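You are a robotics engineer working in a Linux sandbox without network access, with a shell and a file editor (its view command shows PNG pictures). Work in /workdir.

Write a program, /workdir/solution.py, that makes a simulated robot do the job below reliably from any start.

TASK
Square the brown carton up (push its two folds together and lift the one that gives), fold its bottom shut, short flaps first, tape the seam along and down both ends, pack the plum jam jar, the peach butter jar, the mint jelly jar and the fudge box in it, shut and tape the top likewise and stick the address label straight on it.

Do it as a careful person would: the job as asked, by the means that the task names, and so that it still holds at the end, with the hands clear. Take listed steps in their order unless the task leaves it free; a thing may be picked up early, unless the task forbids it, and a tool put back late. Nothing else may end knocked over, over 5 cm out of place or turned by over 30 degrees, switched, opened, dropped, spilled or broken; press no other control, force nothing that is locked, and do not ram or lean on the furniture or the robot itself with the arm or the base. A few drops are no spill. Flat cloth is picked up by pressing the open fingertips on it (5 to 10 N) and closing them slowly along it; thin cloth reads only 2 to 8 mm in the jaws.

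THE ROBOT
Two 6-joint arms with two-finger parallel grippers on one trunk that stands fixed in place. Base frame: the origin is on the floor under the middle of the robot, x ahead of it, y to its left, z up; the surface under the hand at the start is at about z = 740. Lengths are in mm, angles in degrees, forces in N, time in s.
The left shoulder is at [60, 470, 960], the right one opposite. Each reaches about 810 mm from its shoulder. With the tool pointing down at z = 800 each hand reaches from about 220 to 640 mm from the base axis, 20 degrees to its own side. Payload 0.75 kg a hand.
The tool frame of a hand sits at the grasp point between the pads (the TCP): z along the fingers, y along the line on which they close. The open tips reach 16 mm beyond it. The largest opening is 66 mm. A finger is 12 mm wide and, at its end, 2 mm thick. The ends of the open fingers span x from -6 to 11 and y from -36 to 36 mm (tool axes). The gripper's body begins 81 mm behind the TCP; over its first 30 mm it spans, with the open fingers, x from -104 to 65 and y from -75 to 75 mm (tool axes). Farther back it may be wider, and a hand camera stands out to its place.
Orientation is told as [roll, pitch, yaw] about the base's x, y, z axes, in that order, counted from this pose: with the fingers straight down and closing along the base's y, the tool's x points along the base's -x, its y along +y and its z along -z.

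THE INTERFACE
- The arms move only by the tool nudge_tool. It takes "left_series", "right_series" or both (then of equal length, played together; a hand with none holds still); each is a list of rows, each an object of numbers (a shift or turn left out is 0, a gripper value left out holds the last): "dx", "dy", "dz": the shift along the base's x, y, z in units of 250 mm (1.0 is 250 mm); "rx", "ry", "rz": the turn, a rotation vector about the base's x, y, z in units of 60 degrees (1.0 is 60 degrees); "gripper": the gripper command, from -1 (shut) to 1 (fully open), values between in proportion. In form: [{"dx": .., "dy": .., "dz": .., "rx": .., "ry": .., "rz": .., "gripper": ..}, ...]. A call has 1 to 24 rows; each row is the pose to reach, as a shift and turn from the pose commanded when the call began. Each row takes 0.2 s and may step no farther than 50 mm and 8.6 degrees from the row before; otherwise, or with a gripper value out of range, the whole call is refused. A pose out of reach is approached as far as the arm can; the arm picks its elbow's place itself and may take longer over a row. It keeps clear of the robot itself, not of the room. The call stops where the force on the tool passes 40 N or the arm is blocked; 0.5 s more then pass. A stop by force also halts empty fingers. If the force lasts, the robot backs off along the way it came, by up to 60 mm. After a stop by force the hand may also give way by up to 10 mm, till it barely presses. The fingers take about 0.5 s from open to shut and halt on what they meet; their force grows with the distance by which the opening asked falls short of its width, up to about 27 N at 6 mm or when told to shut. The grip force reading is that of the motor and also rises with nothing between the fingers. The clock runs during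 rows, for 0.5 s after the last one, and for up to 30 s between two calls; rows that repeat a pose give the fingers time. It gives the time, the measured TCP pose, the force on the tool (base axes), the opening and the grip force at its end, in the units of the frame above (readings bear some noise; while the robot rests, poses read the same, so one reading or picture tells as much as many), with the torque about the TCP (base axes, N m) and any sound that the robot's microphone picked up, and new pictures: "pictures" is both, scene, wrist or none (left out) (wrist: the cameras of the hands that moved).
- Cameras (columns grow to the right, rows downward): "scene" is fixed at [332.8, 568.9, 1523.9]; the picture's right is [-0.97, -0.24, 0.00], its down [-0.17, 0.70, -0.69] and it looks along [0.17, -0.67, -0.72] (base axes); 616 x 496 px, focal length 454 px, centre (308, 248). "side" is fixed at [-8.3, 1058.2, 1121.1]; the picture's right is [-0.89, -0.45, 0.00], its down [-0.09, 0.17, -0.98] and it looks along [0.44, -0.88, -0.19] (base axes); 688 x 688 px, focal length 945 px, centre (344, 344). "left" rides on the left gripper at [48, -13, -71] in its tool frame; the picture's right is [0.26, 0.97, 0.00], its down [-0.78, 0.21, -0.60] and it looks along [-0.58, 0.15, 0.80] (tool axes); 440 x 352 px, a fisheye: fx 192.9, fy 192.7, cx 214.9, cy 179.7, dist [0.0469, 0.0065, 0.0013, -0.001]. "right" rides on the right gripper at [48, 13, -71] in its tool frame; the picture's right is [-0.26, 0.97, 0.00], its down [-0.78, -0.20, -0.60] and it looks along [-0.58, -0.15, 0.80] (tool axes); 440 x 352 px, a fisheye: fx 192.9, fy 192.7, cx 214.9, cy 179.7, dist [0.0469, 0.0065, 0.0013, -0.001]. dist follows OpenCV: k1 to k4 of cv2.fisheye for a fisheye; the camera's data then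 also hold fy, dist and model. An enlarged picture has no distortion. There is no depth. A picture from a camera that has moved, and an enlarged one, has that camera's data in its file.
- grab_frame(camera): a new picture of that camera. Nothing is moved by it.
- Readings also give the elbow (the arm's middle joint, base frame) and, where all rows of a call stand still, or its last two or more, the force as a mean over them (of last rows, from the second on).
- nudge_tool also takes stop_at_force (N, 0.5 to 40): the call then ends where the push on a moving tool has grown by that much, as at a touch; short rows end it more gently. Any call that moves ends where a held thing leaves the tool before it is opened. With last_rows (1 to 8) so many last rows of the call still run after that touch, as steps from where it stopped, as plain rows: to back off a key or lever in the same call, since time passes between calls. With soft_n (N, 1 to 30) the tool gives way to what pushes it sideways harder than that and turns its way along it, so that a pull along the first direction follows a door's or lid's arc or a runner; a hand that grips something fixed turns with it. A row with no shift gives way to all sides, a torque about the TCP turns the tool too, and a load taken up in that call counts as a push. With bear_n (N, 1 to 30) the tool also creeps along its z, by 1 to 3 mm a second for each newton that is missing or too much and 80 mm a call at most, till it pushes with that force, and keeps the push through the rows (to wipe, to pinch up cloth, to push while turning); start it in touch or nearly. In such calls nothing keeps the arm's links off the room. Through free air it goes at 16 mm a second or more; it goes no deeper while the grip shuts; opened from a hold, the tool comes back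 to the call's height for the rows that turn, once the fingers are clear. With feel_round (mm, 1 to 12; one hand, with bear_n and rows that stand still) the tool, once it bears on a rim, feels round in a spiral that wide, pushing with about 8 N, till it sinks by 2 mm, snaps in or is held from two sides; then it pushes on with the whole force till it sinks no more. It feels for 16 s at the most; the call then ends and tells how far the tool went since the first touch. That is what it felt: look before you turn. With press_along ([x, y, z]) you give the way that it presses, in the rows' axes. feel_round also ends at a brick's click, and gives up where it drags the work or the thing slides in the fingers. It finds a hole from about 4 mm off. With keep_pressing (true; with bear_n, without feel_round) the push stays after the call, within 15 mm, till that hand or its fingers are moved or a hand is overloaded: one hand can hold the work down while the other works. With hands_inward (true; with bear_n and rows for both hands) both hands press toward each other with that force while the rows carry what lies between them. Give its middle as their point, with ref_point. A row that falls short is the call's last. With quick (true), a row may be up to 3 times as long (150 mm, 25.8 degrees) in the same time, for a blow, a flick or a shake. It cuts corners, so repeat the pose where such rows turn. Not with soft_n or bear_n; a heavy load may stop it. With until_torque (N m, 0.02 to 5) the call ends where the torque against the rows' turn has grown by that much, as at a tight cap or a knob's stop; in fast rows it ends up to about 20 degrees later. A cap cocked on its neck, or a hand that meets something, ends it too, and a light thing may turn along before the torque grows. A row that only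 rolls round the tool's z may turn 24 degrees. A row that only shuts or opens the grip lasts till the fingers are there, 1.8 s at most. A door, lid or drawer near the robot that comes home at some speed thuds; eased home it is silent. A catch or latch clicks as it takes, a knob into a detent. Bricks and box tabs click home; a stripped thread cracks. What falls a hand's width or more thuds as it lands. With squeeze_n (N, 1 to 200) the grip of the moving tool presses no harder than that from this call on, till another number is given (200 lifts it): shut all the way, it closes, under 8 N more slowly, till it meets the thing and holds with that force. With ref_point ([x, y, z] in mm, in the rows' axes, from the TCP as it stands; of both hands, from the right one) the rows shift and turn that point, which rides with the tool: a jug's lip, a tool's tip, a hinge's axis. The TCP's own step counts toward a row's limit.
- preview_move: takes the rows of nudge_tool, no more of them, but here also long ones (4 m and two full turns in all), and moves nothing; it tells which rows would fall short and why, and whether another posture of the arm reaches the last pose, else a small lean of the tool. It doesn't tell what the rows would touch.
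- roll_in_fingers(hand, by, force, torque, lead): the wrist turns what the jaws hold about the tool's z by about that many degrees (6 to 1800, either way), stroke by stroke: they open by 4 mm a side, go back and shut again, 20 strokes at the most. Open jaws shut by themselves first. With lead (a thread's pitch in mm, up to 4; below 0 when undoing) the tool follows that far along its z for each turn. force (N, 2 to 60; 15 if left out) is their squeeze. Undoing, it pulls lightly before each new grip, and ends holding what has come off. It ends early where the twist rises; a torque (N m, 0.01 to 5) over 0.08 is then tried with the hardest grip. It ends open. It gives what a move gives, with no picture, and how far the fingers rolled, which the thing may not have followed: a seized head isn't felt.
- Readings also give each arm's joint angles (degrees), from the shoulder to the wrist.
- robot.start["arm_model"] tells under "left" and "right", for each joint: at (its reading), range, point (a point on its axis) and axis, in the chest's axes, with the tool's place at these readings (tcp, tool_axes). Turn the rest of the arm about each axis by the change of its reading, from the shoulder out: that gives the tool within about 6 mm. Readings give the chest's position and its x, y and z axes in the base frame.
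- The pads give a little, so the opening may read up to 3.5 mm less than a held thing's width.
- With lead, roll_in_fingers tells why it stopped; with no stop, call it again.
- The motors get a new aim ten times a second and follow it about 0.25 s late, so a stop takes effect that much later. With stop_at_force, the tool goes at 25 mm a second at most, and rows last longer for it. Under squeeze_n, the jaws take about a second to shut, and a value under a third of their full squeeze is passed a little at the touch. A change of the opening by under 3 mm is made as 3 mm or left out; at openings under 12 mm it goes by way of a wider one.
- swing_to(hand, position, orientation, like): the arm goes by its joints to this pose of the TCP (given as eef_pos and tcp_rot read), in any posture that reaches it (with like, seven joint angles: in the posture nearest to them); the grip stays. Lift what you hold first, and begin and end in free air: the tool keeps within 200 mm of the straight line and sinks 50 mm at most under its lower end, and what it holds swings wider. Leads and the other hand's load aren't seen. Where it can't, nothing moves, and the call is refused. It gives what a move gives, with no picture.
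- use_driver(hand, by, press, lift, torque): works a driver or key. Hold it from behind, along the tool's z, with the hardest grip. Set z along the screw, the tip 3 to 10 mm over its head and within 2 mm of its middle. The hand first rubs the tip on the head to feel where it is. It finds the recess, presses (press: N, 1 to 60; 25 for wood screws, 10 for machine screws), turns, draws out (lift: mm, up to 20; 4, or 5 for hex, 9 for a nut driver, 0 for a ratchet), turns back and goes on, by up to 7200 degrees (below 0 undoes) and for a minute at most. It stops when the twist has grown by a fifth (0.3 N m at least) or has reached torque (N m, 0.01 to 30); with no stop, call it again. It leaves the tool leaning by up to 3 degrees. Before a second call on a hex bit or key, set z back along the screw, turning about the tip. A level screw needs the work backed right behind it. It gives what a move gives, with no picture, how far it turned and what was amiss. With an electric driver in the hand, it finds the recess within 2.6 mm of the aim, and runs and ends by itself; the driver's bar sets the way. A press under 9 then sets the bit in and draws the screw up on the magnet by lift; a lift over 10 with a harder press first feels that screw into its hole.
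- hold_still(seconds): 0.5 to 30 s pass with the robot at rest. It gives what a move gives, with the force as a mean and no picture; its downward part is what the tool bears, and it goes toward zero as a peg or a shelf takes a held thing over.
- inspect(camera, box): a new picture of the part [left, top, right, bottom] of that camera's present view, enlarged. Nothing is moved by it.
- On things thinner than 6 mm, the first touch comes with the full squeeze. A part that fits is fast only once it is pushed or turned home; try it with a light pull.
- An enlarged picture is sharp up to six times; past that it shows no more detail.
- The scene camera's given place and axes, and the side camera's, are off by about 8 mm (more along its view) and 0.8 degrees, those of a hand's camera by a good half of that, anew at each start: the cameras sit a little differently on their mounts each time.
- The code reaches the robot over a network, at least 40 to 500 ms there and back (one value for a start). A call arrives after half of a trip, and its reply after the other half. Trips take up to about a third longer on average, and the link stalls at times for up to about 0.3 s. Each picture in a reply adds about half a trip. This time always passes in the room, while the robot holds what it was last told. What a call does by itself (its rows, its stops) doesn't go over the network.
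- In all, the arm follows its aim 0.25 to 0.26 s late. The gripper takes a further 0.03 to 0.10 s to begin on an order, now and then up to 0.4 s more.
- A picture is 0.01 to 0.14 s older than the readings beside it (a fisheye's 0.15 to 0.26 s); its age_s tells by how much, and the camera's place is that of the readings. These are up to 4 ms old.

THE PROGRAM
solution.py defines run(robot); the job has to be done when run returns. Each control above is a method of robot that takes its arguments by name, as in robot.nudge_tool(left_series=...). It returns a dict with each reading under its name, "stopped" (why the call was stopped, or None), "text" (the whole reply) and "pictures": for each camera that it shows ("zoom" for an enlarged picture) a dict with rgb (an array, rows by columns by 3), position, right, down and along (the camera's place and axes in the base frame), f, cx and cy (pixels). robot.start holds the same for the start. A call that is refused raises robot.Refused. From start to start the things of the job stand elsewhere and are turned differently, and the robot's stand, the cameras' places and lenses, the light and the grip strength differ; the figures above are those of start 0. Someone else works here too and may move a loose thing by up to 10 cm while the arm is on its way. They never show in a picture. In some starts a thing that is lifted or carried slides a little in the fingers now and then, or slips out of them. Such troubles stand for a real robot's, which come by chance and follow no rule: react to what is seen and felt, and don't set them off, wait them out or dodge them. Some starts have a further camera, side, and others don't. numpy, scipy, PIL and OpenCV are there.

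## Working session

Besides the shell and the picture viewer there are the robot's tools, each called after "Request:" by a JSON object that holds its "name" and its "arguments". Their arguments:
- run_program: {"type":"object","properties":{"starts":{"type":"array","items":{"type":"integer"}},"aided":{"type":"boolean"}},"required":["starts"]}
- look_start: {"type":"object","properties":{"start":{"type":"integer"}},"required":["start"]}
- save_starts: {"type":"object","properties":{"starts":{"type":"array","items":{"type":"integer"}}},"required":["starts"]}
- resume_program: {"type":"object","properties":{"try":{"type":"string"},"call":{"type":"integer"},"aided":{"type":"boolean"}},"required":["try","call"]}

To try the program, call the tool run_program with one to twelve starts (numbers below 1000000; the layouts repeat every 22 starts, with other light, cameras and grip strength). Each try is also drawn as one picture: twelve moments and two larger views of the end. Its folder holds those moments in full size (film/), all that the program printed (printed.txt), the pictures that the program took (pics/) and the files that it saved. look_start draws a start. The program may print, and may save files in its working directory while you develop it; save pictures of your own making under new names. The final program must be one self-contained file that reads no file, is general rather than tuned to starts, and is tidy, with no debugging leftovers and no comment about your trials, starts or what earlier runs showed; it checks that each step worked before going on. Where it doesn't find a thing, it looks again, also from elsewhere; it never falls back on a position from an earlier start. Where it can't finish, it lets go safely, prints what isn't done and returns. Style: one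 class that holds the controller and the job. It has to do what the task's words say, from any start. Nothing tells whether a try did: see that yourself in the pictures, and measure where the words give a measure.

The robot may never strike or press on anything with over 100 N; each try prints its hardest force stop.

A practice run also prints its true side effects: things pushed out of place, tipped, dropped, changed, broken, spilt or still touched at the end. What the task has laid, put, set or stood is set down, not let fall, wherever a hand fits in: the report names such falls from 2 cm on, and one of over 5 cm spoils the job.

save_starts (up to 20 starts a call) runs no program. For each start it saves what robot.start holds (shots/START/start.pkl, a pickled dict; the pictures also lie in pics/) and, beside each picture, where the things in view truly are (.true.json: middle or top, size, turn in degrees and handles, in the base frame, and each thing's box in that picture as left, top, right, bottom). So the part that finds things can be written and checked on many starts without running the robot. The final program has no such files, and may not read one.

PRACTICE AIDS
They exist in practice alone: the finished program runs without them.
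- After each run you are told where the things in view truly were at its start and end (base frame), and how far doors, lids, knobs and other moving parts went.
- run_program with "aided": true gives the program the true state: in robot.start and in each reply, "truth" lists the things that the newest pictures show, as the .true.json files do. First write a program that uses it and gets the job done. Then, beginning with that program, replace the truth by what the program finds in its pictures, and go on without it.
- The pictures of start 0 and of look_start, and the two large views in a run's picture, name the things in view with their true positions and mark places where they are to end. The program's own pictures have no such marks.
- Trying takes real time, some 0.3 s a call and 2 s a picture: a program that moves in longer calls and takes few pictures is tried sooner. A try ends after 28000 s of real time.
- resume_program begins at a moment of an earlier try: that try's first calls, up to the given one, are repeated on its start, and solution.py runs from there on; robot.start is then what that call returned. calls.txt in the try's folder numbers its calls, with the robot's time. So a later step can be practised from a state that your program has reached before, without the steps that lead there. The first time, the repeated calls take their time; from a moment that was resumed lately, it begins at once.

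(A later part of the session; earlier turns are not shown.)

Request:
{"name": "run_program", "arguments": {"starts": [242,243,244,245,246,247,248,249,250,251], "aided": true}}

```text
start 242: the program ran to its end; ended at 1148 s after 686 calls; force stops 0; side effects: none; picture: runs/130_start242/film.png
truly, at the start (base frame, mm): brown carton middle [447.0, 60.0, 742.0], turned -79.0 degrees; plum jam jar middle [674.0, 227.0, 773.0], turned -86.0 degrees; brown carton inside top [406.0, 53.0, 816.0], turned -79.0 degrees; peach butter jar middle [618.0, 63.0, 773.0], turned -141.0 degrees; mint jelly jar middle [595.0, -428.0, 773.0], turned 21.0 degrees; fudge box middle [455.0, -438.0, 760.0], turned -142.0 degrees; address label middle [457.0, 285.0, 815.0], turned -54.0 degrees; brown carton left bottom flap middle [362.0, 72.0, 748.0], turned to 0.0 degrees (shut 90.0, open 0.0); brown carton front bottom flap middle [363.0, 44.0, 742.0], turned to 0.0 degrees (shut 90.0, open 0.0); brown carton left wall middle [442.0, 88.0, 748.0], turned to 2.0 degrees (shut 90.0, open 0.0); brown carton back bottom flap middle [391.0, -98.0, 751.0], turned to 0.0 degrees (shut 90.0, open 0.0); brown carton back wall middle [474.0, -82.0, 751.0], turned to 178.0 degrees (shut 90.0, open 0.0); brown carton left top flap middle [522.0, 103.0, 748.0], turned to 0.0 degrees (shut 90.0, open 0.0); red tape gun middle [439.0, -263.0, 769.0], turned 6.0 degrees; brown carton front top flap middle [531.0, 76.0, 742.0], turned to 0.0 degrees (shut 90.0, open 0.0); label feeder middle [479.0, 301.0, 777.0], turned -54.0 degrees
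truly, at the end (base frame, mm): brown carton middle [382.0, -71.0, 790.0], turned 159.0 degrees; plum jam jar middle [340.0, -17.0, 780.0], turned 129.0 degrees; brown carton inside top [408.0, -1.0, 748.0], turned 159.0 degrees; peach butter jar middle [452.0, -63.0, 780.0], turned -164.0 degrees; mint jelly jar middle [366.0, 54.0, 780.0], turned 102.0 degrees; fudge box middle [422.0, 18.0, 765.0], turned -110.0 degrees; address label middle [416.0, 25.0, 840.0], turned -111.0 degrees; brown carton right top flap middle [347.0, 23.0, 834.0], turned to 89.8 degrees (shut 90.0, open 0.0); brown carton front top flap middle [395.0, -36.0, 838.0], turned to 90.1 degrees (shut 90.0, open 0.0); brown carton back top flap middle [420.0, 35.0, 838.0], turned to 90.0 degrees (shut 90.0, open 0.0); brown carton right wall middle [312.0, 35.0, 790.0], turned to 89.2 degrees (shut 90.0, open 0.0); brown carton left top flap middle [468.0, -24.0, 834.0], turned to 89.8 degrees (shut 90.0, open 0.0); brown carton back wall middle [433.0, 69.0, 790.0], turned to 90.8 degrees (shut 90.0, open 0.0); red tape gun middle [443.0, -258.0, 769.0], turned 1.0 degrees; brown carton left wall middle [503.0, -37.0, 790.0], turned to 89.2 degrees (shut 90.0, open 0.0); brown carton front bottom flap middle [395.0, -36.0, 742.0], turned to 90.0 degrees (shut 90.0, open 0.0)
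truly, parts that move: brown carton left bottom flap turns from 90 (shut) to 0 (open) degrees: 0 at the start, -0.9 to 164.9 on the way, 89.7 at the end; brown carton front bottom flap turns from 90 (shut) to 0 (open) degrees: 0 at the start, 0 to 91.3 on the way, 90 at the end; brown carton left wall turns from 90 (shut) to 0 (open) degrees: 2 at the start, 2 to 135 on the way, 89.2 at the end; brown carton back bottom flap turns from 90 (shut) to 0 (open) degrees: 0 at the start, -0.6 to 90.7 on the way, 90 at the end; brown carton back wall turns from 90 (shut) to 0 (open) degrees: 178 at the start, 45 to 178 on the way, 90.8 at the end; brown carton left top flap turns from 90 (shut) to 0 (open) degrees: 0 at the start, 0 to 95.7 on the way, 89.8 at the end; brown carton front top flap turns from 90 (shut) to 0 (open) degrees: 0 at the start, -1.1 to 90.4 on the way, 90.1 at the end; brown carton back top flap turns from 90 (shut) to 0 (open) degrees: 0 at the start, -1 to 90.5 on the way, 90 at the end
through label 1147

start 243: the program ran to its end; ended at 903 s after 591 calls; force stops 0; side effects: none; picture: runs/130_start243/film.png
truly, at the start (base frame, mm): brown carton middle [465.0, 32.0, 742.0], turned -90.0 degrees; plum jam jar middle [465.0, 185.0, 773.0], turned -122.0 degrees; brown carton inside top [423.0, 32.0, 816.0], turned -90.0 degrees; peach butter jar middle [686.0, 249.0, 773.0], turned 137.0 degrees; mint jelly jar middle [575.0, -487.0, 773.0], turned 116.0 degrees; fudge box middle [468.0, -491.0, 760.0], turned -56.0 degrees; address label middle [415.0, 330.0, 815.0], turned -90.0 degrees; brown carton back bottom flap middle [380.0, -112.0, 751.0], turned to 0.0 degrees (shut 90.0, open 0.0); brown carton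 back wall middle [465.0, -112.0, 751.0], turned to 178.0 degrees (shut 90.0, open 0.0); brown carton right wall middle [465.0, -140.0, 744.0], turned to 2.0 degrees (shut 90.0, open 0.0); label feeder middle [441.0, 330.0, 777.0], turned -90.0 degrees; red tape gun middle [489.0, -313.0, 769.0], turned 6.0 degrees; brown carton right top flap middle [546.0, -140.0, 744.0], turned to -0.0 degrees (shut 90.0, open 0.0); brown carton left bottom flap middle [384.0, 60.0, 748.0], turned to 0.0 degrees (shut 90.0, open 0.0); brown carton back top flap middle [550.0, -112.0, 751.0], turned to 0.0 degrees (shut 90.0, open 0.0); brown carton left wall middle [465.0, 60.0, 748.0], turned to 2.0 degrees (shut 90.0, open 0.0)
truly, at the end (base frame, mm): brown carton middle [374.0, -61.0, 790.0], turned 155.0 degrees; plum jam jar middle [334.0, -2.0, 780.0], turned 82.0 degrees; brown carton inside top [406.0, 6.0, 748.0], turned 155.0 degrees; peach butter jar middle [442.0, -51.0, 780.0], turned 81.0 degrees; mint jelly jar middle [370.0, 70.0, 780.0], turned -103.0 degrees; fudge box middle [422.0, 27.0, 763.0], turned 64.0 degrees; address label middle [422.0, 36.0, 840.0], turned -115.0 degrees; brown carton right top flap middle [347.0, 33.0, 834.0], turned to 89.8 degrees (shut 90.0, open 0.0); brown carton front top flap middle [390.0, -28.0, 838.0], turned to 90.2 degrees (shut 90.0, open 0.0); brown carton back top flap middle [423.0, 39.0, 838.0], turned to 89.9 degrees (shut 90.0, open 0.0); brown carton right wall middle [314.0, 49.0, 790.0], turned to 90.4 degrees (shut 90.0, open 0.0); brown carton left top flap middle [465.0, -21.0, 834.0], turned to 89.8 degrees (shut 90.0, open 0.0); brown carton back wall middle [438.0, 73.0, 790.0], turned to 89.6 degrees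 (shut 90.0, open 0.0); brown carton left wall middle [499.0, -37.0, 790.0], turned to 90.4 degrees (shut 90.0, open 0.0); brown carton front bottom flap middle [390.0, -28.0, 742.0], turned to 90.0 degrees (shut 90.0, open 0.0); brown carton back bottom flap middle [423.0, 39.0, 742.0], turned to 90.0 degrees (shut 90.0, open 0.0)
truly, parts that move: brown carton back bottom flap turns from 90 (shut) to 0 (open) degrees: 0 at the start, -0.4 to 90.5 on the way, 90 at the end; brown carton back wall turns from 90 (shut) to 0 (open) degrees: 178 at the start, 45 to 178 on the way, 89.6 at the end; brown carton right wall turns from 90 (shut) to 0 (open) degrees: 2 at the start, 2 to 135 on the way, 90.4 at the end; brown carton right top flap turns from 90 (shut) to 0 (open) degrees: -0 at the start, -0 to 93.8 on the way, 89.8 at the end; brown carton left bottom flap turns from 90 (shut) to 0 (open) degrees: 0 at the start, -0.5 to 157.8 on the way, 89.7 at the end; brown carton back top flap turns from 90 (shut) to 0 (open) degrees: 0 at the start, -0.8 to 90.5 on the way, 89.9 at the end; brown carton left wall turns from 90 (shut) to 0 (open) degrees: 2 at the start, 2 to 135 on the way, 90.4 at the end; brown carton front bottom flap turns from 90 (shut) to 0 (open) degrees: 0 at the start, 0 to 91.1 on the way, 90 at the end
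through label 903

start 244: the program ran to its end; ended at 1076 s after 696 calls; force stops 0; side effects: none; picture: runs/130_start244/film.png
truly, at the start (base frame, mm): brown carton middle [465.0, 82.0, 742.0], turned -90.0 degrees; plum jam jar middle [665.0, 209.0, 773.0], turned -21.0 degrees; brown carton inside top [423.0, 82.0, 816.0], turned -90.0 degrees; peach butter jar middle [664.0, 446.0, 773.0], turned -117.0 degrees; mint jelly jar middle [583.0, -393.0, 773.0], turned -55.0 degrees; fudge box middle [712.0, -365.0, 760.0], turned 94.0 degrees; address label middle [415.0, 380.0, 815.0], turned -90.0 degrees; brown carton left bottom flap middle [384.0, 110.0, 748.0], turned to 0.0 degrees (shut 90.0, open 0.0); label feeder middle [441.0, 380.0, 777.0], turned -90.0 degrees; brown carton front bottom flap middle [380.0, 82.0, 742.0], turned to 0.0 degrees (shut 90.0, open 0.0); brown carton left wall middle [465.0, 110.0, 748.0], turned to 2.0 degrees (shut 90.0, open 0.0); brown carton left top flap middle [546.0, 110.0, 748.0], turned to 0.0 degrees (shut 90.0, open 0.0); brown carton front top flap middle [550.0, 82.0, 742.0], turned to 0.0 degrees (shut 90.0, open 0.0); brown carton back bottom flap middle [380.0, -62.0, 751.0], turned to 0.0 degrees (shut 90.0, open 0.0); brown carton back wall middle [465.0, -62.0, 751.0], turned to 178.0 degrees (shut 90.0, open 0.0); brown carton right bottom flap middle [384.0, -90.0, 744.0], turned to -0.0 degrees (shut 90.0, open 0.0)
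truly, at the end (base frame, mm): brown carton middle [385.0, -81.0, 790.0], turned 153.0 degrees; plum jam jar middle [349.0, -23.0, 780.0], turned -150.0 degrees; brown carton inside top [419.0, -15.0, 748.0], turned 153.0 degrees; peach butter jar middle [455.0, -74.0, 780.0], turned -174.0 degrees; mint jelly jar middle [377.0, 46.0, 780.0], turned 27.0 degrees; fudge box middle [429.0, 5.0, 765.0], turned 66.0 degrees; address label middle [429.0, 7.0, 840.0], turned -117.0 degrees; brown carton right top flap middle [359.0, 18.0, 834.0], turned to 89.8 degrees (shut 90.0, open 0.0); brown carton front top flap middle [402.0, -48.0, 838.0], turned to 90.2 degrees (shut 90.0, open 0.0); brown carton back top flap middle [430.0, 22.0, 838.0], turned to 89.8 degrees (shut 90.0, open 0.0); brown carton right wall middle [325.0, 33.0, 790.0], turned to 87.3 degrees (shut 90.0, open 0.0); brown carton left top flap middle [473.0, -44.0, 834.0], turned to 89.8 degrees (shut 90.0, open 0.0); brown carton back wall middle [447.0, 54.0, 790.0], turned to 92.7 degrees (shut 90.0, open 0.0); brown carton right bottom flap middle [359.0, 18.0, 745.0], turned to 89.7 degrees (shut 90.0, open 0.0); brown carton left wall middle [507.0, -59.0, 790.0], turned to 87.3 degrees (shut 90.0, open 0.0); brown carton front bottom flap middle [402.0, -48.0, 742.0], turned to 90.0 degrees (shut 90.0, open 0.0)
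truly, parts that move: brown carton left bottom flap turns from 90 (shut) to 0 (open) degrees: 0 at the start, 0 to 172 on the way, 89.7 at the end; brown carton front bottom flap turns from 90 (shut) to 0 (open) degrees: 0 at the start, 0 to 90.7 on the way, 90 at the end; brown carton left wall turns from 90 (shut) to 0 (open) degrees: 2 at the start, 2 to 135 on the way, 87.3 at the end; brown carton left top flap turns from 90 (shut) to 0 (open) degrees: 0 at the start, 0 to 95.8 on the way, 89.8 at the end; brown carton front top flap turns from 90 (shut) to 0 (open) degrees: 0 at the start, -1 to 90.4 on the way, 90.2 at the end; brown carton back bottom flap turns from 90 (shut) to 0 (open) degrees: 0 at the start, 0 to 90.7 on the way, 90 at the end; brown carton back wall turns from 90 (shut) to 0 (open) degrees: 178 at the start, 45 to 178 on the way, 92.7 at the end; brown carton right bottom flap turns from 90 (shut) to 0 (open) degrees: -0 at the start, -2.1 to 172 on the way, 89.7 at the end
through label 1076

start 245: the program ran to its end; ended at 1257 s after 767 calls; force stops 0; side effects: none; picture: runs/130_start245/film.png
truly, at the start (base frame, mm): brown carton middle [419.0, 161.0, 742.0], turned -101.0 degrees; plum jam jar middle [563.0, 370.0, 773.0], turned 15.0 degrees; brown carton inside top [378.0, 169.0, 816.0], turned -101.0 degrees; peach butter jar middle [584.0, 476.0, 773.0], turned -104.0 degrees; mint jelly jar middle [501.0, -444.0, 773.0], turned -145.0 degrees; fudge box middle [684.0, -348.0, 760.0], turned -18.0 degrees; address label middle [407.0, 449.0, 815.0], turned -56.0 degrees; brown carton left bottom flap middle [345.0, 204.0, 748.0], turned to 0.0 degrees (shut 90.0, open 0.0); brown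 carton front bottom flap middle [336.0, 177.0, 742.0], turned to 0.0 degrees (shut 90.0, open 0.0); brown carton left wall middle [424.0, 189.0, 748.0], turned to 2.0 degrees (shut 90.0, open 0.0); brown carton left top flap middle [504.0, 173.0, 748.0], turned to 0.0 degrees (shut 90.0, open 0.0); brown carton front top flap middle [503.0, 146.0, 742.0], turned to 0.0 degrees (shut 90.0, open 0.0); label feeder middle [428.0, 463.0, 777.0], turned -56.0 degrees; brown carton back bottom flap middle [309.0, 35.0, 751.0], turned to 0.0 degrees (shut 90.0, open 0.0); brown carton back wall middle [392.0, 19.0, 751.0], turned to 178.0 degrees (shut 90.0, open 0.0); brown carton right bottom flap middle [308.0, 7.0, 744.0], turned to -0.0 degrees (shut 90.0, open 0.0)
truly, at the end (base frame, mm): brown carton middle [374.0, -78.0, 790.0], turned 154.0 degrees; plum jam jar middle [335.0, -18.0, 780.0], turned -162.0 degrees; brown carton inside top [407.0, -11.0, 748.0], turned 154.0 degrees; peach butter jar middle [446.0, -75.0, 780.0], turned -112.0 degrees; mint jelly jar middle [365.0, 51.0, 780.0], turned -5.0 degrees; fudge box middle [420.0, 6.0, 763.0], turned 65.0 degrees; address label middle [418.0, 15.0, 840.0], turned -116.0 degrees; brown carton right top flap middle [348.0, 17.0, 834.0], turned to 89.8 degrees (shut 90.0, open 0.0); brown carton front top flap middle [390.0, -45.0, 838.0], turned to 90.1 degrees (shut 90.0, open 0.0); brown carton back top flap middle [422.0, 23.0, 838.0], turned to 89.7 degrees (shut 90.0, open 0.0); brown carton right wall middle [315.0, 33.0, 790.0], turned to 89.7 degrees (shut 90.0, open 0.0); brown carton left top flap middle [465.0, -39.0, 834.0], turned to 89.8 degrees (shut 90.0, open 0.0); brown carton back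 wall middle [438.0, 56.0, 790.0], turned to 90.3 degrees (shut 90.0, open 0.0); red tape gun middle [438.0, -206.0, 769.0], turned 11.0 degrees; brown carton left wall middle [498.0, -55.0, 790.0], turned to 89.7 degrees (shut 90.0, open 0.0); brown carton front bottom flap middle [390.0, -45.0, 742.0], turned to 90.0 degrees (shut 90.0, open 0.0)
truly, parts that move: brown carton left bottom flap turns from 90 (shut) to 0 (open) degrees: 0 at the start, -1.3 to 160.7 on the way, 89.7 at the end; brown carton front bottom flap turns from 90 (shut) to 0 (open) degrees: 0 at the start, -0.2 to 90.9 on the way, 90 at the end; brown carton left wall turns from 90 (shut) to 0 (open) degrees: 2 at the start, 2 to 135 on the way, 89.7 at the end; brown carton left top flap turns from 90 (shut) to 0 (open) degrees: 0 at the start, 0 to 93.9 on the way, 89.8 at the end; brown carton front top flap turns from 90 (shut) to 0 (open) degrees: 0 at the start, -0.1 to 90.3 on the way, 90.1 at the end; brown carton back bottom flap turns from 90 (shut) to 0 (open) degrees: 0 at the start, -0.1 to 90 on the way, 90 at the end; brown carton back wall turns from 90 (shut) to 0 (open) degrees: 178 at the start, 45 to 178 on the way, 90.3 at the end; brown carton right bottom flap turns from 90 (shut) to 0 (open) degrees: -0 at the start, -1.4 to 160.6 on the way, 89.8 at the end
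through label 1256

start 246: the program ran to its end; ended at 932 s after 577 calls; force stops 0; side effects: none; picture: runs/130_start246/film.png
truly, at the start (base frame, mm): brown carton middle [409.0, -12.0, 742.0], turned -74.0 degrees; plum jam jar middle [569.0, 288.0, 773.0], turned 84.0 degrees; brown carton inside top [369.0, -24.0, 816.0], turned -74.0 degrees; peach butter jar middle [689.0, 328.0, 773.0], turned 153.0 degrees; mint jelly jar middle [727.0, -484.0, 773.0], turned -175.0 degrees; fudge box middle [336.0, -528.0, 760.0], turned -174.0 degrees; address label middle [395.0, 330.0, 815.0], turned -128.0 degrees; brown carton back bottom flap middle [368.0, -175.0, 751.0], turned to 0.0 degrees (shut 90.0, open 0.0); brown carton back wall middle [450.0, -151.0, 751.0], turned to 178.0 degrees (shut 90.0, open 0.0); red tape gun middle [439.0, -363.0, 769.0], turned 6.0 degrees; brown carton back top flap middle [531.0, -127.0, 751.0], turned to 0.0 degrees (shut 90.0, open 0.0); brown carton front bottom flap middle [328.0, -36.0, 742.0], turned to 0.0 degrees (shut 90.0, open 0.0); brown carton left bottom flap middle [324.0, -8.0, 748.0], turned to 0.0 degrees (shut 90.0, open 0.0); brown carton left wall middle [402.0, 15.0, 748.0], turned to 2.0 degrees (shut 90.0, open 0.0); brown carton front top flap middle [491.0, 12.0, 742.0], turned to 0.0 degrees (shut 90.0, open 0.0); brown carton left top flap middle [480.0, 37.0, 748.0], turned to 0.0 degrees (shut 90.0, open 0.0)
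truly, at the end (base frame, mm): brown carton middle [388.0, -75.0, 790.0], turned 153.0 degrees; plum jam jar middle [349.0, -20.0, 780.0], turned -134.0 degrees; brown carton inside top [421.0, -9.0, 748.0], turned 153.0 degrees; peach butter jar middle [460.0, -74.0, 780.0], turned 96.0 degrees; mint jelly jar middle [382.0, 52.0, 780.0], turned -66.0 degrees; fudge box middle [438.0, 12.0, 765.0], turned 64.0 degrees; address label middle [433.0, 15.0, 840.0], turned -117.0 degrees; brown carton right top flap middle [362.0, 21.0, 834.0], turned to 89.8 degrees (shut 90.0, open 0.0); brown carton front top flap middle [404.0, -42.0, 838.0], turned to 90.2 degrees (shut 90.0, open 0.0); brown carton back top flap middle [437.0, 25.0, 838.0], turned to 89.7 degrees (shut 90.0, open 0.0); brown carton right wall middle [329.0, 37.0, 790.0], turned to 89.5 degrees (shut 90.0, open 0.0); brown carton left top flap middle [478.0, -38.0, 834.0], turned to 89.8 degrees (shut 90.0, open 0.0); brown carton back wall middle [453.0, 58.0, 790.0], turned to 90.5 degrees (shut 90.0, open 0.0); label feeder middle [415.0, 314.0, 777.0], turned -128.0 degrees; brown carton left wall middle [512.0, -54.0, 790.0], turned to 89.5 degrees (shut 90.0, open 0.0); brown carton front bottom flap middle [404.0, -42.0, 742.0], turned to 90.0 degrees (shut 90.0, open 0.0)
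truly, parts that move: brown carton back bottom flap turns from 90 (shut) to 0 (open) degrees: 0 at the start, -0.6 to 90.5 on the way, 90 at the end; brown carton back wall turns from 90 (shut) to 0 (open) degrees: 178 at the start, 45 to 178 on the way, 90.5 at the end; brown carton back top flap turns from 90 (shut) to 0 (open) degrees: 0 at the start, -1.4 to 90.6 on the way, 89.7 at the end; brown carton front bottom flap turns from 90 (shut) to 0 (open) degrees: 0 at the start, 0 to 91.3 on the way, 90 at the end; brown carton left bottom flap turns from 90 (shut) to 0 (open) degrees: 0 at the start, 0 to 166.9 on the way, 89.7 at the end; brown carton left wall turns from 90 (shut) to 0 (open) degrees: 2 at the start, 2 to 135 on the way, 89.5 at the end; brown carton front top flap turns from 90 (shut) to 0 (open) degrees: 0 at the start, -0.5 to 90.4 on the way, 90.2 at the end; brown carton left top flap turns from 90 (shut) to 0 (open) degrees: 0 at the start, -1.4 to 99.6 on the way, 89.8 at the end
through label 932

start 247: the program ran to its end; ended at 1151 s after 704 calls; force stops 0; side effects: none; picture: runs/130_start247/film.png
truly, at the start (base frame, mm): brown carton middle [465.0, 182.0, 742.0], turned -90.0 degrees; plum jam jar middle [648.0, 325.0, 773.0], turned -102.0 degrees; brown carton inside top [423.0, 182.0, 816.0], turned -90.0 degrees; peach butter jar middle [493.0, 345.0, 773.0], turned -11.0 degrees; mint jelly jar middle [650.0, -309.0, 773.0], turned -155.0 degrees; fudge box middle [527.0, -335.0, 760.0], turned -108.0 degrees; address label middle [415.0, 480.0, 815.0], turned -90.0 degrees; brown carton back bottom flap middle [380.0, 38.0, 751.0], turned to 0.0 degrees (shut 90.0, open 0.0); brown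 carton back wall middle [465.0, 38.0, 751.0], turned to 178.0 degrees (shut 90.0, open 0.0); red tape gun middle [489.0, -163.0, 769.0], turned 6.0 degrees; label feeder middle [441.0, 480.0, 777.0], turned -90.0 degrees; brown carton back top flap middle [550.0, 38.0, 751.0], turned to 0.0 degrees (shut 90.0, open 0.0); brown carton front bottom flap middle [380.0, 182.0, 742.0], turned to 0.0 degrees (shut 90.0, open 0.0); brown carton left bottom flap middle [384.0, 210.0, 748.0], turned to 0.0 degrees (shut 90.0, open 0.0); brown carton left wall middle [465.0, 210.0, 748.0], turned to 2.0 degrees (shut 90.0, open 0.0); brown carton left top flap middle [546.0, 210.0, 748.0], turned to 0.0 degrees (shut 90.0, open 0.0)
truly, at the end (base frame, mm): brown carton middle [379.0, -35.0, 790.0], turned 154.0 degrees; plum jam jar middle [352.0, 28.0, 780.0], turned 101.0 degrees; brown carton inside top [412.0, 32.0, 748.0], turned 154.0 degrees; peach butter jar middle [444.0, -24.0, 780.0], turned -97.0 degrees; mint jelly jar middle [369.0, 92.0, 780.0], turned -63.0 degrees; fudge box middle [423.0, 54.0, 765.0], turned -114.0 degrees; address label middle [420.0, 58.0, 840.0], turned -116.0 degrees; brown carton right top flap middle [351.0, 63.0, 834.0], turned to 89.9 degrees (shut 90.0, open 0.0); brown carton front top flap middle [396.0, -1.0, 838.0], turned to 90.2 degrees (shut 90.0, open 0.0); brown carton back top flap middle [423.0, 68.0, 838.0], turned to 90.2 degrees (shut 90.0, open 0.0); brown carton right wall middle [318.0, 78.0, 790.0], turned to 87.3 degrees (shut 90.0, open 0.0); brown carton left top flap middle [467.0, 4.0, 834.0], turned to 89.9 degrees (shut 90.0, open 0.0); brown carton back wall middle [439.0, 102.0, 790.0], turned to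 92.7 degrees (shut 90.0, open 0.0); brown carton left wall middle [501.0, -11.0, 790.0], turned to 87.3 degrees (shut 90.0, open 0.0); brown carton back bottom flap middle [423.0, 68.0, 742.0], turned to 90.0 degrees (shut 90.0, open 0.0); brown carton front bottom flap middle [396.0, -1.0, 742.0], turned to 90.0 degrees (shut 90.0, open 0.0)
truly, parts that move: brown carton back bottom flap turns from 90 (shut) to 0 (open) degrees: 0 at the start, -0.2 to 90.6 on the way, 90 at the end; brown carton back wall turns from 90 (shut) to 0 (open) degrees: 178 at the start, 45 to 178 on the way, 92.7 at the end; brown carton back top flap turns from 90 (shut) to 0 (open) degrees: 0 at the start, -2 to 90.4 on the way, 90.2 at the end; brown carton front bottom flap turns from 90 (shut) to 0 (open) degrees: 0 at the start, 0 to 90.9 on the way, 90 at the end; brown carton left bottom flap turns from 90 (shut) to 0 (open) degrees: 0 at the start, -0.5 to 167.6 on the way, 89.7 at the end; brown carton left wall turns from 90 (shut) to 0 (open) degrees: 2 at the start, 2 to 135 on the way, 87.3 at the end; brown carton left top flap turns from 90 (shut) to 0 (open) degrees: 0 at the start, 0 to 94.4 on the way, 89.9 at the end; brown carton front top flap turns from 90 (shut) to 0 (open) degrees: 0 at the start, -0.8 to 90.4 on the way, 90.2 at the end
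through label 1150

start 248: the program ran to its end; ended at 1284 s after 691 calls; force stops 0; side effects: none; picture: runs/130_start248/film.png
truly, at the start (base frame, mm): brown carton middle [415.0, 132.0, 742.0], turned -90.0 degrees; plum jam jar middle [279.0, 447.0, 773.0], turned -25.0 degrees; brown carton inside top [373.0, 132.0, 816.0], turned -90.0 degrees; peach butter jar middle [630.0, 157.0, 773.0], turned 79.0 degrees; mint jelly jar middle [593.0, -56.0, 773.0], turned 69.0 degrees; fudge box middle [501.0, -423.0, 760.0], turned -166.0 degrees; address label middle [365.0, 430.0, 815.0], turned -90.0 degrees; brown carton back bottom flap middle [330.0, -12.0, 751.0], turned to 0.0 degrees (shut 90.0, open 0.0); label feeder middle [391.0, 430.0, 777.0], turned -90.0 degrees; brown carton back wall middle [415.0, -12.0, 751.0], turned to 178.0 degrees (shut 90.0, open 0.0); brown carton front bottom flap middle [330.0, 132.0, 742.0], turned to 0.0 degrees (shut 90.0, open 0.0); red tape gun middle [439.0, -213.0, 769.0], turned 6.0 degrees; brown carton left wall middle [415.0, 160.0, 748.0], turned to 2.0 degrees (shut 90.0, open 0.0); brown carton left bottom flap middle [334.0, 160.0, 748.0], turned to 0.0 degrees (shut 90.0, open 0.0); brown carton back top flap middle [500.0, -12.0, 751.0], turned to 0.0 degrees (shut 90.0, open 0.0); brown carton left top flap middle [496.0, 160.0, 748.0], turned to 0.0 degrees (shut 90.0, open 0.0)
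truly, at the end (base frame, mm): brown carton middle [380.0, -77.0, 790.0], turned 155.0 degrees; plum jam jar middle [347.0, -18.0, 780.0], turned 179.0 degrees; brown carton inside top [412.0, -10.0, 748.0], turned 155.0 degrees; peach butter jar middle [453.0, -70.0, 780.0], turned -8.0 degrees; mint jelly jar middle [365.0, 52.0, 780.0], turned 168.0 degrees; fudge box middle [423.0, 6.0, 766.0], turned -115.0 degrees; address label middle [420.0, 15.0, 840.0], turned -115.0 degrees; brown carton right top flap middle [352.0, 19.0, 834.0], turned to 90.0 degrees (shut 90.0, open 0.0); brown carton front top flap middle [396.0, -44.0, 838.0], turned to 90.2 degrees (shut 90.0, open 0.0); brown carton back top flap middle [425.0, 25.0, 838.0], turned to 90.3 degrees (shut 90.0, open 0.0); brown carton left top flap middle [469.0, -38.0, 834.0], turned to 90.0 degrees (shut 90.0, open 0.0); brown carton right wall middle [318.0, 34.0, 790.0], turned to 88.6 degrees (shut 90.0, open 0.0); brown carton back wall middle [441.0, 59.0, 790.0], turned to 91.4 degrees (shut 90.0, open 0.0); red tape gun middle [455.0, -207.0, 769.0], turned 6.0 degrees; brown carton left wall middle [502.0, -53.0, 790.0], turned to 88.6 degrees (shut 90.0, open 0.0); brown carton front bottom flap middle [396.0, -44.0, 742.0], turned to 90.0 degrees (shut 90.0, open 0.0)
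truly, parts that move: brown carton back bottom flap turns from 90 (shut) to 0 (open) degrees: 0 at the start, -0.2 to 90.5 on the way, 90 at the end; brown carton back wall turns from 90 (shut) to 0 (open) degrees: 178 at the start, 45 to 178 on the way, 91.4 at the end; brown carton front bottom flap turns from 90 (shut) to 0 (open) degrees: 0 at the start, 0 to 91.1 on the way, 90 at the end; brown carton left wall turns from 90 (shut) to 0 (open) degrees: 2 at the start, 2 to 135 on the way, 88.6 at the end; brown carton left bottom flap turns from 90 (shut) to 0 (open) degrees: 0 at the start, -0.6 to 169.6 on the way, 89.7 at the end; brown carton back top flap turns from 90 (shut) to 0 (open) degrees: 0 at the start, -0.5 to 90.6 on the way, 90.3 at the end; brown carton left top flap turns from 90 (shut) to 0 (open) degrees: 0 at the start, 0 to 95.2 on the way, 90 at the end; brown carton front top flap turns from 90 (shut) to 0 (open) degrees: 0 at the start, -0.6 to 90.3 on the way, 90.2 at the end
through label 1283

start 249: the program ran to its end; ended at 1033 s after 612 calls; force stops 0; side effects: none; picture: runs/130_start249/film.png
truly, at the start (base frame, mm): brown carton middle [453.0, 36.0, 742.0], turned -100.0 degrees; plum jam jar middle [508.0, 362.0, 773.0], turned -164.0 degrees; brown carton inside top [412.0, 43.0, 816.0], turned -100.0 degrees; peach butter jar middle [283.0, 252.0, 773.0], turned 31.0 degrees; mint jelly jar middle [405.0, -509.0, 773.0], turned -80.0 degrees; fudge box middle [529.0, -451.0, 760.0], turned 39.0 degrees; address label middle [365.0, 330.0, 815.0], turned -90.0 degrees; brown carton back wall middle [428.0, -107.0, 751.0], turned to 178.0 degrees (shut 90.0, open 0.0); brown carton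 back bottom flap middle [344.0, -92.0, 751.0], turned to 0.0 degrees (shut 90.0, open 0.0); brown carton back top flap middle [512.0, -121.0, 751.0], turned to 0.0 degrees (shut 90.0, open 0.0); red tape gun middle [439.0, -313.0, 769.0], turned 6.0 degrees; brown carton front bottom flap middle [370.0, 51.0, 742.0], turned to 0.0 degrees (shut 90.0, open 0.0); label feeder middle [391.0, 330.0, 777.0], turned -90.0 degrees; brown carton left wall middle [458.0, 63.0, 748.0], turned to 2.0 degrees (shut 90.0, open 0.0); brown carton left bottom flap middle [378.0, 78.0, 748.0], turned to 0.0 degrees (shut 90.0, open 0.0); brown carton front top flap middle [537.0, 21.0, 742.0], turned to 0.0 degrees (shut 90.0, open 0.0)
truly, at the end (base frame, mm): brown carton middle [381.0, -65.0, 790.0], turned 158.0 degrees; plum jam jar middle [337.0, -10.0, 780.0], turned 175.0 degrees; brown carton inside top [409.0, 4.0, 748.0], turned 158.0 degrees; peach butter jar middle [456.0, -58.0, 780.0], turned -57.0 degrees; mint jelly jar middle [363.0, 63.0, 780.0], turned 119.0 degrees; fudge box middle [421.0, 24.0, 763.0], turned 71.0 degrees; address label middle [420.0, 36.0, 840.0], turned -113.0 degrees; brown carton right top flap middle [349.0, 29.0, 834.0], turned to 89.8 degrees (shut 90.0, open 0.0); brown carton front top flap middle [395.0, -30.0, 838.0], turned to 90.2 degrees (shut 90.0, open 0.0); brown carton back top flap middle [422.0, 40.0, 838.0], turned to 90.2 degrees (shut 90.0, open 0.0); brown carton right wall middle [314.0, 43.0, 790.0], turned to 89.2 degrees (shut 90.0, open 0.0); brown carton left top flap middle [469.0, -20.0, 834.0], turned to 89.8 degrees (shut 90.0, open 0.0); brown carton back wall middle [436.0, 74.0, 790.0], turned to 90.8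 degrees (shut 90.0, open 0.0); label feeder middle [391.0, 330.0, 777.0], turned -90.0 degrees; brown carton left wall middle [503.0, -34.0, 790.0], turned to 89.2 degrees (shut 90.0, open 0.0); brown carton front bottom flap middle [395.0, -30.0, 742.0], turned to 90.0 degrees (shut 90.0, open 0.0)
truly, parts that move: brown carton back wall turns from 90 (shut) to 0 (open) degrees: 178 at the start, 45 to 178 on the way, 90.8 at the end; brown carton back bottom flap turns from 90 (shut) to 0 (open) degrees: 0 at the start, -0.1 to 90.7 on the way, 90 at the end; brown carton back top flap turns from 90 (shut) to 0 (open) degrees: 0 at the start, -2 to 90.3 on the way, 90.2 at the end; brown carton front bottom flap turns from 90 (shut) to 0 (open) degrees: 0 at the start, 0 to 91 on the way, 90 at the end; brown carton left wall turns from 90 (shut) to 0 (open) degrees: 2 at the start, 2 to 135 on the way, 89.2 at the end; brown carton left bottom flap turns from 90 (shut) to 0 (open) degrees: 0 at the start, -0.1 to 159.7 on the way, 89.7 at the end; brown carton front top flap turns from 90 (shut) to 0 (open) degrees: 0 at the start, -1.1 to 90.4 on the way, 90.2 at the end; brown carton left top flap turns from 90 (shut) to 0 (open) degrees: 0 at the start, 0 to 97.1 on the way, 89.8 at the end
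through label 1032

start 250: the program ran to its end; ended at 1001 s after 598 calls; force stops 0; side effects: none; picture: runs/130_start250/film.png
truly, at the start (base frame, mm): brown carton middle [386.0, 99.0, 742.0], turned -85.0 degrees; plum jam jar middle [620.0, -123.0, 773.0], turned -42.0 degrees; brown carton inside top [344.0, 95.0, 816.0], turned -85.0 degrees; peach butter jar middle [642.0, 270.0, 773.0], turned 167.0 degrees; mint jelly jar middle [545.0, -446.0, 773.0], turned 100.0 degrees; fudge box middle [741.0, -407.0, 760.0], turned -13.0 degrees; address label middle [432.0, 367.0, 815.0], turned -122.0 degrees; brown carton left bottom flap middle [302.0, 119.0, 748.0], turned to 0.0 degrees (shut 90.0, open 0.0); brown carton left wall middle [383.0, 126.0, 748.0], turned to 2.0 degrees (shut 90.0, open 0.0); brown carton front bottom flap middle [301.0, 91.0, 742.0], turned to 0.0 degrees (shut 90.0, open 0.0); brown carton left top flap middle [464.0, 133.0, 748.0], turned to 0.0 degrees (shut 90.0, open 0.0); brown carton front top flap middle [470.0, 106.0, 742.0], turned to 0.0 degrees (shut 90.0, open 0.0); label feeder middle [454.0, 354.0, 777.0], turned -122.0 degrees; brown carton back bottom flap middle [314.0, -53.0, 751.0], turned to 0.0 degrees (shut 90.0, open 0.0); brown carton back wall middle [399.0, -46.0, 751.0], turned to 178.0 degrees (shut 90.0, open 0.0); brown carton right bottom flap middle [320.0, -80.0, 744.0], turned to -0.0 degrees (shut 90.0, open 0.0)
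truly, at the end (base frame, mm): brown carton middle [377.0, -74.0, 790.0], turned 156.0 degrees; plum jam jar middle [368.0, 57.0, 780.0], turned 37.0 degrees; brown carton inside top [407.0, -6.0, 748.0], turned 156.0 degrees; peach butter jar middle [333.0, -17.0, 780.0], turned 28.0 degrees; mint jelly jar middle [487.0, 3.0, 780.0], turned 96.0 degrees; fudge box middle [417.0, 10.0, 763.0], turned 67.0 degrees; address label middle [420.0, 19.0, 840.0], turned -114.0 degrees; brown carton right top flap middle [346.0, 21.0, 834.0], turned to 89.8 degrees (shut 90.0, open 0.0); brown carton front top flap middle [392.0, -40.0, 838.0], turned to 90.1 degrees (shut 90.0, open 0.0); brown carton back top flap middle [419.0, 29.0, 838.0], turned to 89.9 degrees (shut 90.0, open 0.0); brown carton right wall middle [312.0, 35.0, 790.0], turned to 88.9 degrees (shut 90.0, open 0.0); brown carton left top flap middle [465.0, -32.0, 834.0], turned to 89.8 degrees (shut 90.0, open 0.0); brown carton back wall middle [434.0, 63.0, 790.0], turned to 91.1 degrees (shut 90.0, open 0.0); brown carton left wall middle [499.0, -46.0, 790.0], turned to 88.9 degrees (shut 90.0, open 0.0); brown carton front bottom flap middle [392.0, -40.0, 742.0], turned to 90.0 degrees (shut 90.0, open 0.0); brown carton back bottom flap middle [419.0, 29.0, 742.0], turned to 90.0 degrees (shut 90.0, open 0.0)
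truly, parts that move: brown carton left bottom flap turns from 90 (shut) to 0 (open) degrees: 0 at the start, -0.3 to 172 on the way, 89.7 at the end; brown carton left wall turns from 90 (shut) to 0 (open) degrees: 2 at the start, 2 to 135 on the way, 88.9 at the end; brown carton front bottom flap turns from 90 (shut) to 0 (open) degrees: 0 at the start, 0 to 91.4 on the way, 90 at the end; brown carton left top flap turns from 90 (shut) to 0 (open) degrees: 0 at the start, 0 to 94.5 on the way, 89.8 at the end; brown carton front top flap turns from 90 (shut) to 0 (open) degrees: 0 at the start, -0.5 to 90.3 on the way, 90.1 at the end; brown carton back bottom flap turns from 90 (shut) to 0 (open) degrees: 0 at the start, -0.2 to 90.8 on the way, 90 at the end; brown carton back wall turns from 90 (shut) to 0 (open) degrees: 178 at the start, 45 to 178 on the way, 91.1 at the end; brown carton right bottom flap turns from 90 (shut) to 0 (open) degrees: -0 at the start, -0.7 to 172 on the way, 89.7 at the end
through label 1001

start 251: the program ran to its end; ended at 998 s after 603 calls; force stops 0; side effects: none; picture: runs/130_start251/film.png
truly, at the start (base frame, mm): brown carton middle [402.0, 13.0, 742.0], turned -82.0 degrees; plum jam jar middle [486.0, 439.0, 773.0], turned 29.0 degrees; brown carton inside top [360.0, 8.0, 816.0], turned -82.0 degrees; peach butter jar middle [504.0, 176.0, 773.0], turned 174.0 degrees; mint jelly jar middle [561.0, -446.0, 773.0], turned -170.0 degrees; fudge box middle [661.0, -170.0, 760.0], turned 172.0 degrees; address label middle [500.0, 290.0, 815.0], turned -65.0 degrees; label feeder middle [523.0, 301.0, 777.0], turned -65.0 degrees; brown carton left wall middle [398.0, 40.0,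 748.0], turned to 2.0 degrees (shut 90.0, open 0.0); brown carton left bottom flap middle [318.0, 30.0, 748.0], turned to 0.0 degrees (shut 90.0, open 0.0); brown carton left top flap middle [479.0, 51.0, 748.0], turned to 0.0 degrees (shut 90.0, open 0.0); brown carton front bottom flap middle [318.0, 2.0, 742.0], turned to 0.0 degrees (shut 90.0, open 0.0); brown carton front top flap middle [486.0, 24.0, 742.0], turned to 0.0 degrees (shut 90.0, open 0.0); brown carton back bottom flap middle [337.0, -142.0, 751.0], turned to 0.0 degrees (shut 90.0, open 0.0); brown carton back wall middle [421.0, -131.0, 751.0], turned to 178.0 degrees (shut 90.0, open 0.0); brown carton back top flap middle [505.0, -119.0, 751.0], turned to 0.0 degrees (shut 90.0, open 0.0)
truly, at the end (base frame, mm): brown carton middle [381.0, -75.0, 790.0], turned 156.0 degrees; plum jam jar middle [343.0, -17.0, 780.0], turned -81.0 degrees; brown carton inside top [411.0, -7.0, 748.0], turned 156.0 degrees; peach butter jar middle [450.0, -63.0, 780.0], turned 65.0 degrees; mint jelly jar middle [370.0, 52.0, 780.0], turned -88.0 degrees; fudge box middle [425.0, 15.0, 765.0], turned -115.0 degrees; address label middle [424.0, 23.0, 840.0], turned -112.0 degrees; brown carton right top flap middle [351.0, 21.0, 834.0], turned to 89.8 degrees (shut 90.0, open 0.0); brown carton front top flap middle [396.0, -41.0, 838.0], turned to 90.1 degrees (shut 90.0, open 0.0); brown carton back top flap middle [423.0, 29.0, 838.0], turned to 89.9 degrees (shut 90.0, open 0.0); brown carton right wall middle [316.0, 36.0, 790.0], turned to 88.3 degrees (shut 90.0, open 0.0); brown carton left top flap middle [469.0, -33.0, 834.0], turned to 89.8 degrees (shut 90.0, open 0.0); brown carton back wall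 middle [438.0, 63.0, 790.0], turned to 91.7 degrees (shut 90.0, open 0.0); brown carton left wall middle [503.0, -47.0, 790.0], turned to 88.3 degrees (shut 90.0, open 0.0); brown carton front bottom flap middle [396.0, -41.0, 742.0], turned to 90.0 degrees (shut 90.0, open 0.0); brown carton back bottom flap middle [423.0, 29.0, 742.0], turned to 90.0 degrees (shut 90.0, open 0.0)
truly, parts that move: brown carton left wall turns from 90 (shut) to 0 (open) degrees: 2 at the start, 2 to 135 on the way, 88.3 at the end; brown carton left bottom flap turns from 90 (shut) to 0 (open) degrees: 0 at the start, -0.7 to 171.6 on the way, 89.7 at the end; brown carton left top flap turns from 90 (shut) to 0 (open) degrees: 0 at the start, 0 to 97.8 on the way, 89.8 at the end; brown carton front bottom flap turns from 90 (shut) to 0 (open) degrees: 0 at the start, 0 to 91 on the way, 90 at the end; brown carton front top flap turns from 90 (shut) to 0 (open) degrees: 0 at the start, 0 to 90.3 on the way, 90.1 at the end; brown carton back bottom flap turns from 90 (shut) to 0 (open) degrees: 0 at the start, 0 to 90.6 on the way, 90 at the end; brown carton back wall turns from 90 (shut) to 0 (open) degrees: 178 at the start, 45 to 178 on the way, 91.7 at the end; brown carton back top flap turns from 90 (shut) to 0 (open) degrees: 0 at the start, -1.5 to 90.6 on the way, 89.9 at the end
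through label 998
```

```bash
cd /workdir; ./st 130; grep -h "^slid" runs/130_*/log.txt | cut -c1-100; grep -h "! place" runs/130_*/log.txt | awk '{print $3-$4}' | sort -n | tail -8 | tr '\n' ' '
```

```text
242 L0 THROUGH 1147 dr1 ga1 cr1 se2 | taped 5 8; mint:blocked; top:blocked; top:the tape would not take; taped 5 8; stuck 0.75 [-2. 27.1 0. ] 7.1054273576
243 L1 THROUGH 903 dr1 ga1 cr1 se1 | taped 4 7; tip1:blocked; taped 4 7; stuck 0.67 [ 2. 35.3 0. ] -3.552713678
244 L2 THROUGH 1076 dr1 ga1 cr1 se2 | bottom:the tape would not take; taped 5 8; mint:thud; mint:stopped in row 6 (right hand): the held thing left the tool; the c; taped 5 8; stuck 0.74 [ 1.6 24.1 0. ] 0.0
245 L3 THROUGH 1256 dr2 ga3 cr1 se2 | open:blocked; taped 4 7; top:the tape would not take; taped 4 7; stuck 0.75 [-0.4 28.6 0. ] 0.0
246 L4 THROUGH 932 dr1 ga1 cr1 se1 | taped 5 8; taped 5 8; stuck 0.72 [ 0.9 27.3 0. ] 7.105427357
247 L5 THROUGH 1150 dr3 ga1 cr1 se1 | open:blocked; bottom:the tape would not take; taped 5 8; taped 4 7; stuck 0.74 [-0.2 27.7 0. ] -3.55271367
248 L6 THROUGH 1283 dr2 ga1 cr1 se2 | taped 5 7; mint:blocked; fudge:thud; fudge:stopped in row 7 (right hand): the held thing left the tool; the c; fudge:blocked; taped 4 7; stuck 0.74 [-1.5 26.9 0. ] -7.10542735
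249 L7 THROUGH 1032 dr1 ga2 cr1 se1 | bottom:blocked; taped 4 7; peach:blocked; taped 5 8; stuck 0.71 [-1.6 35.1 0. ] -3.55271367
250 L8 THROUGH 1001 dr1 ga1 cr1 se1 | taped 5 8; mint:blocked; taped 5 8; stuck 0.64 [ 3.8 28.9 0. ] 0.0
251 L9 THROUGH 998 dr1 ga1 cr1 se1 | taped 5 8; taped 4 7; stuck 0.67 [ 1.9 33.5 0. ] 1.499999999
5 5 6 6 7 7 7 7 
```

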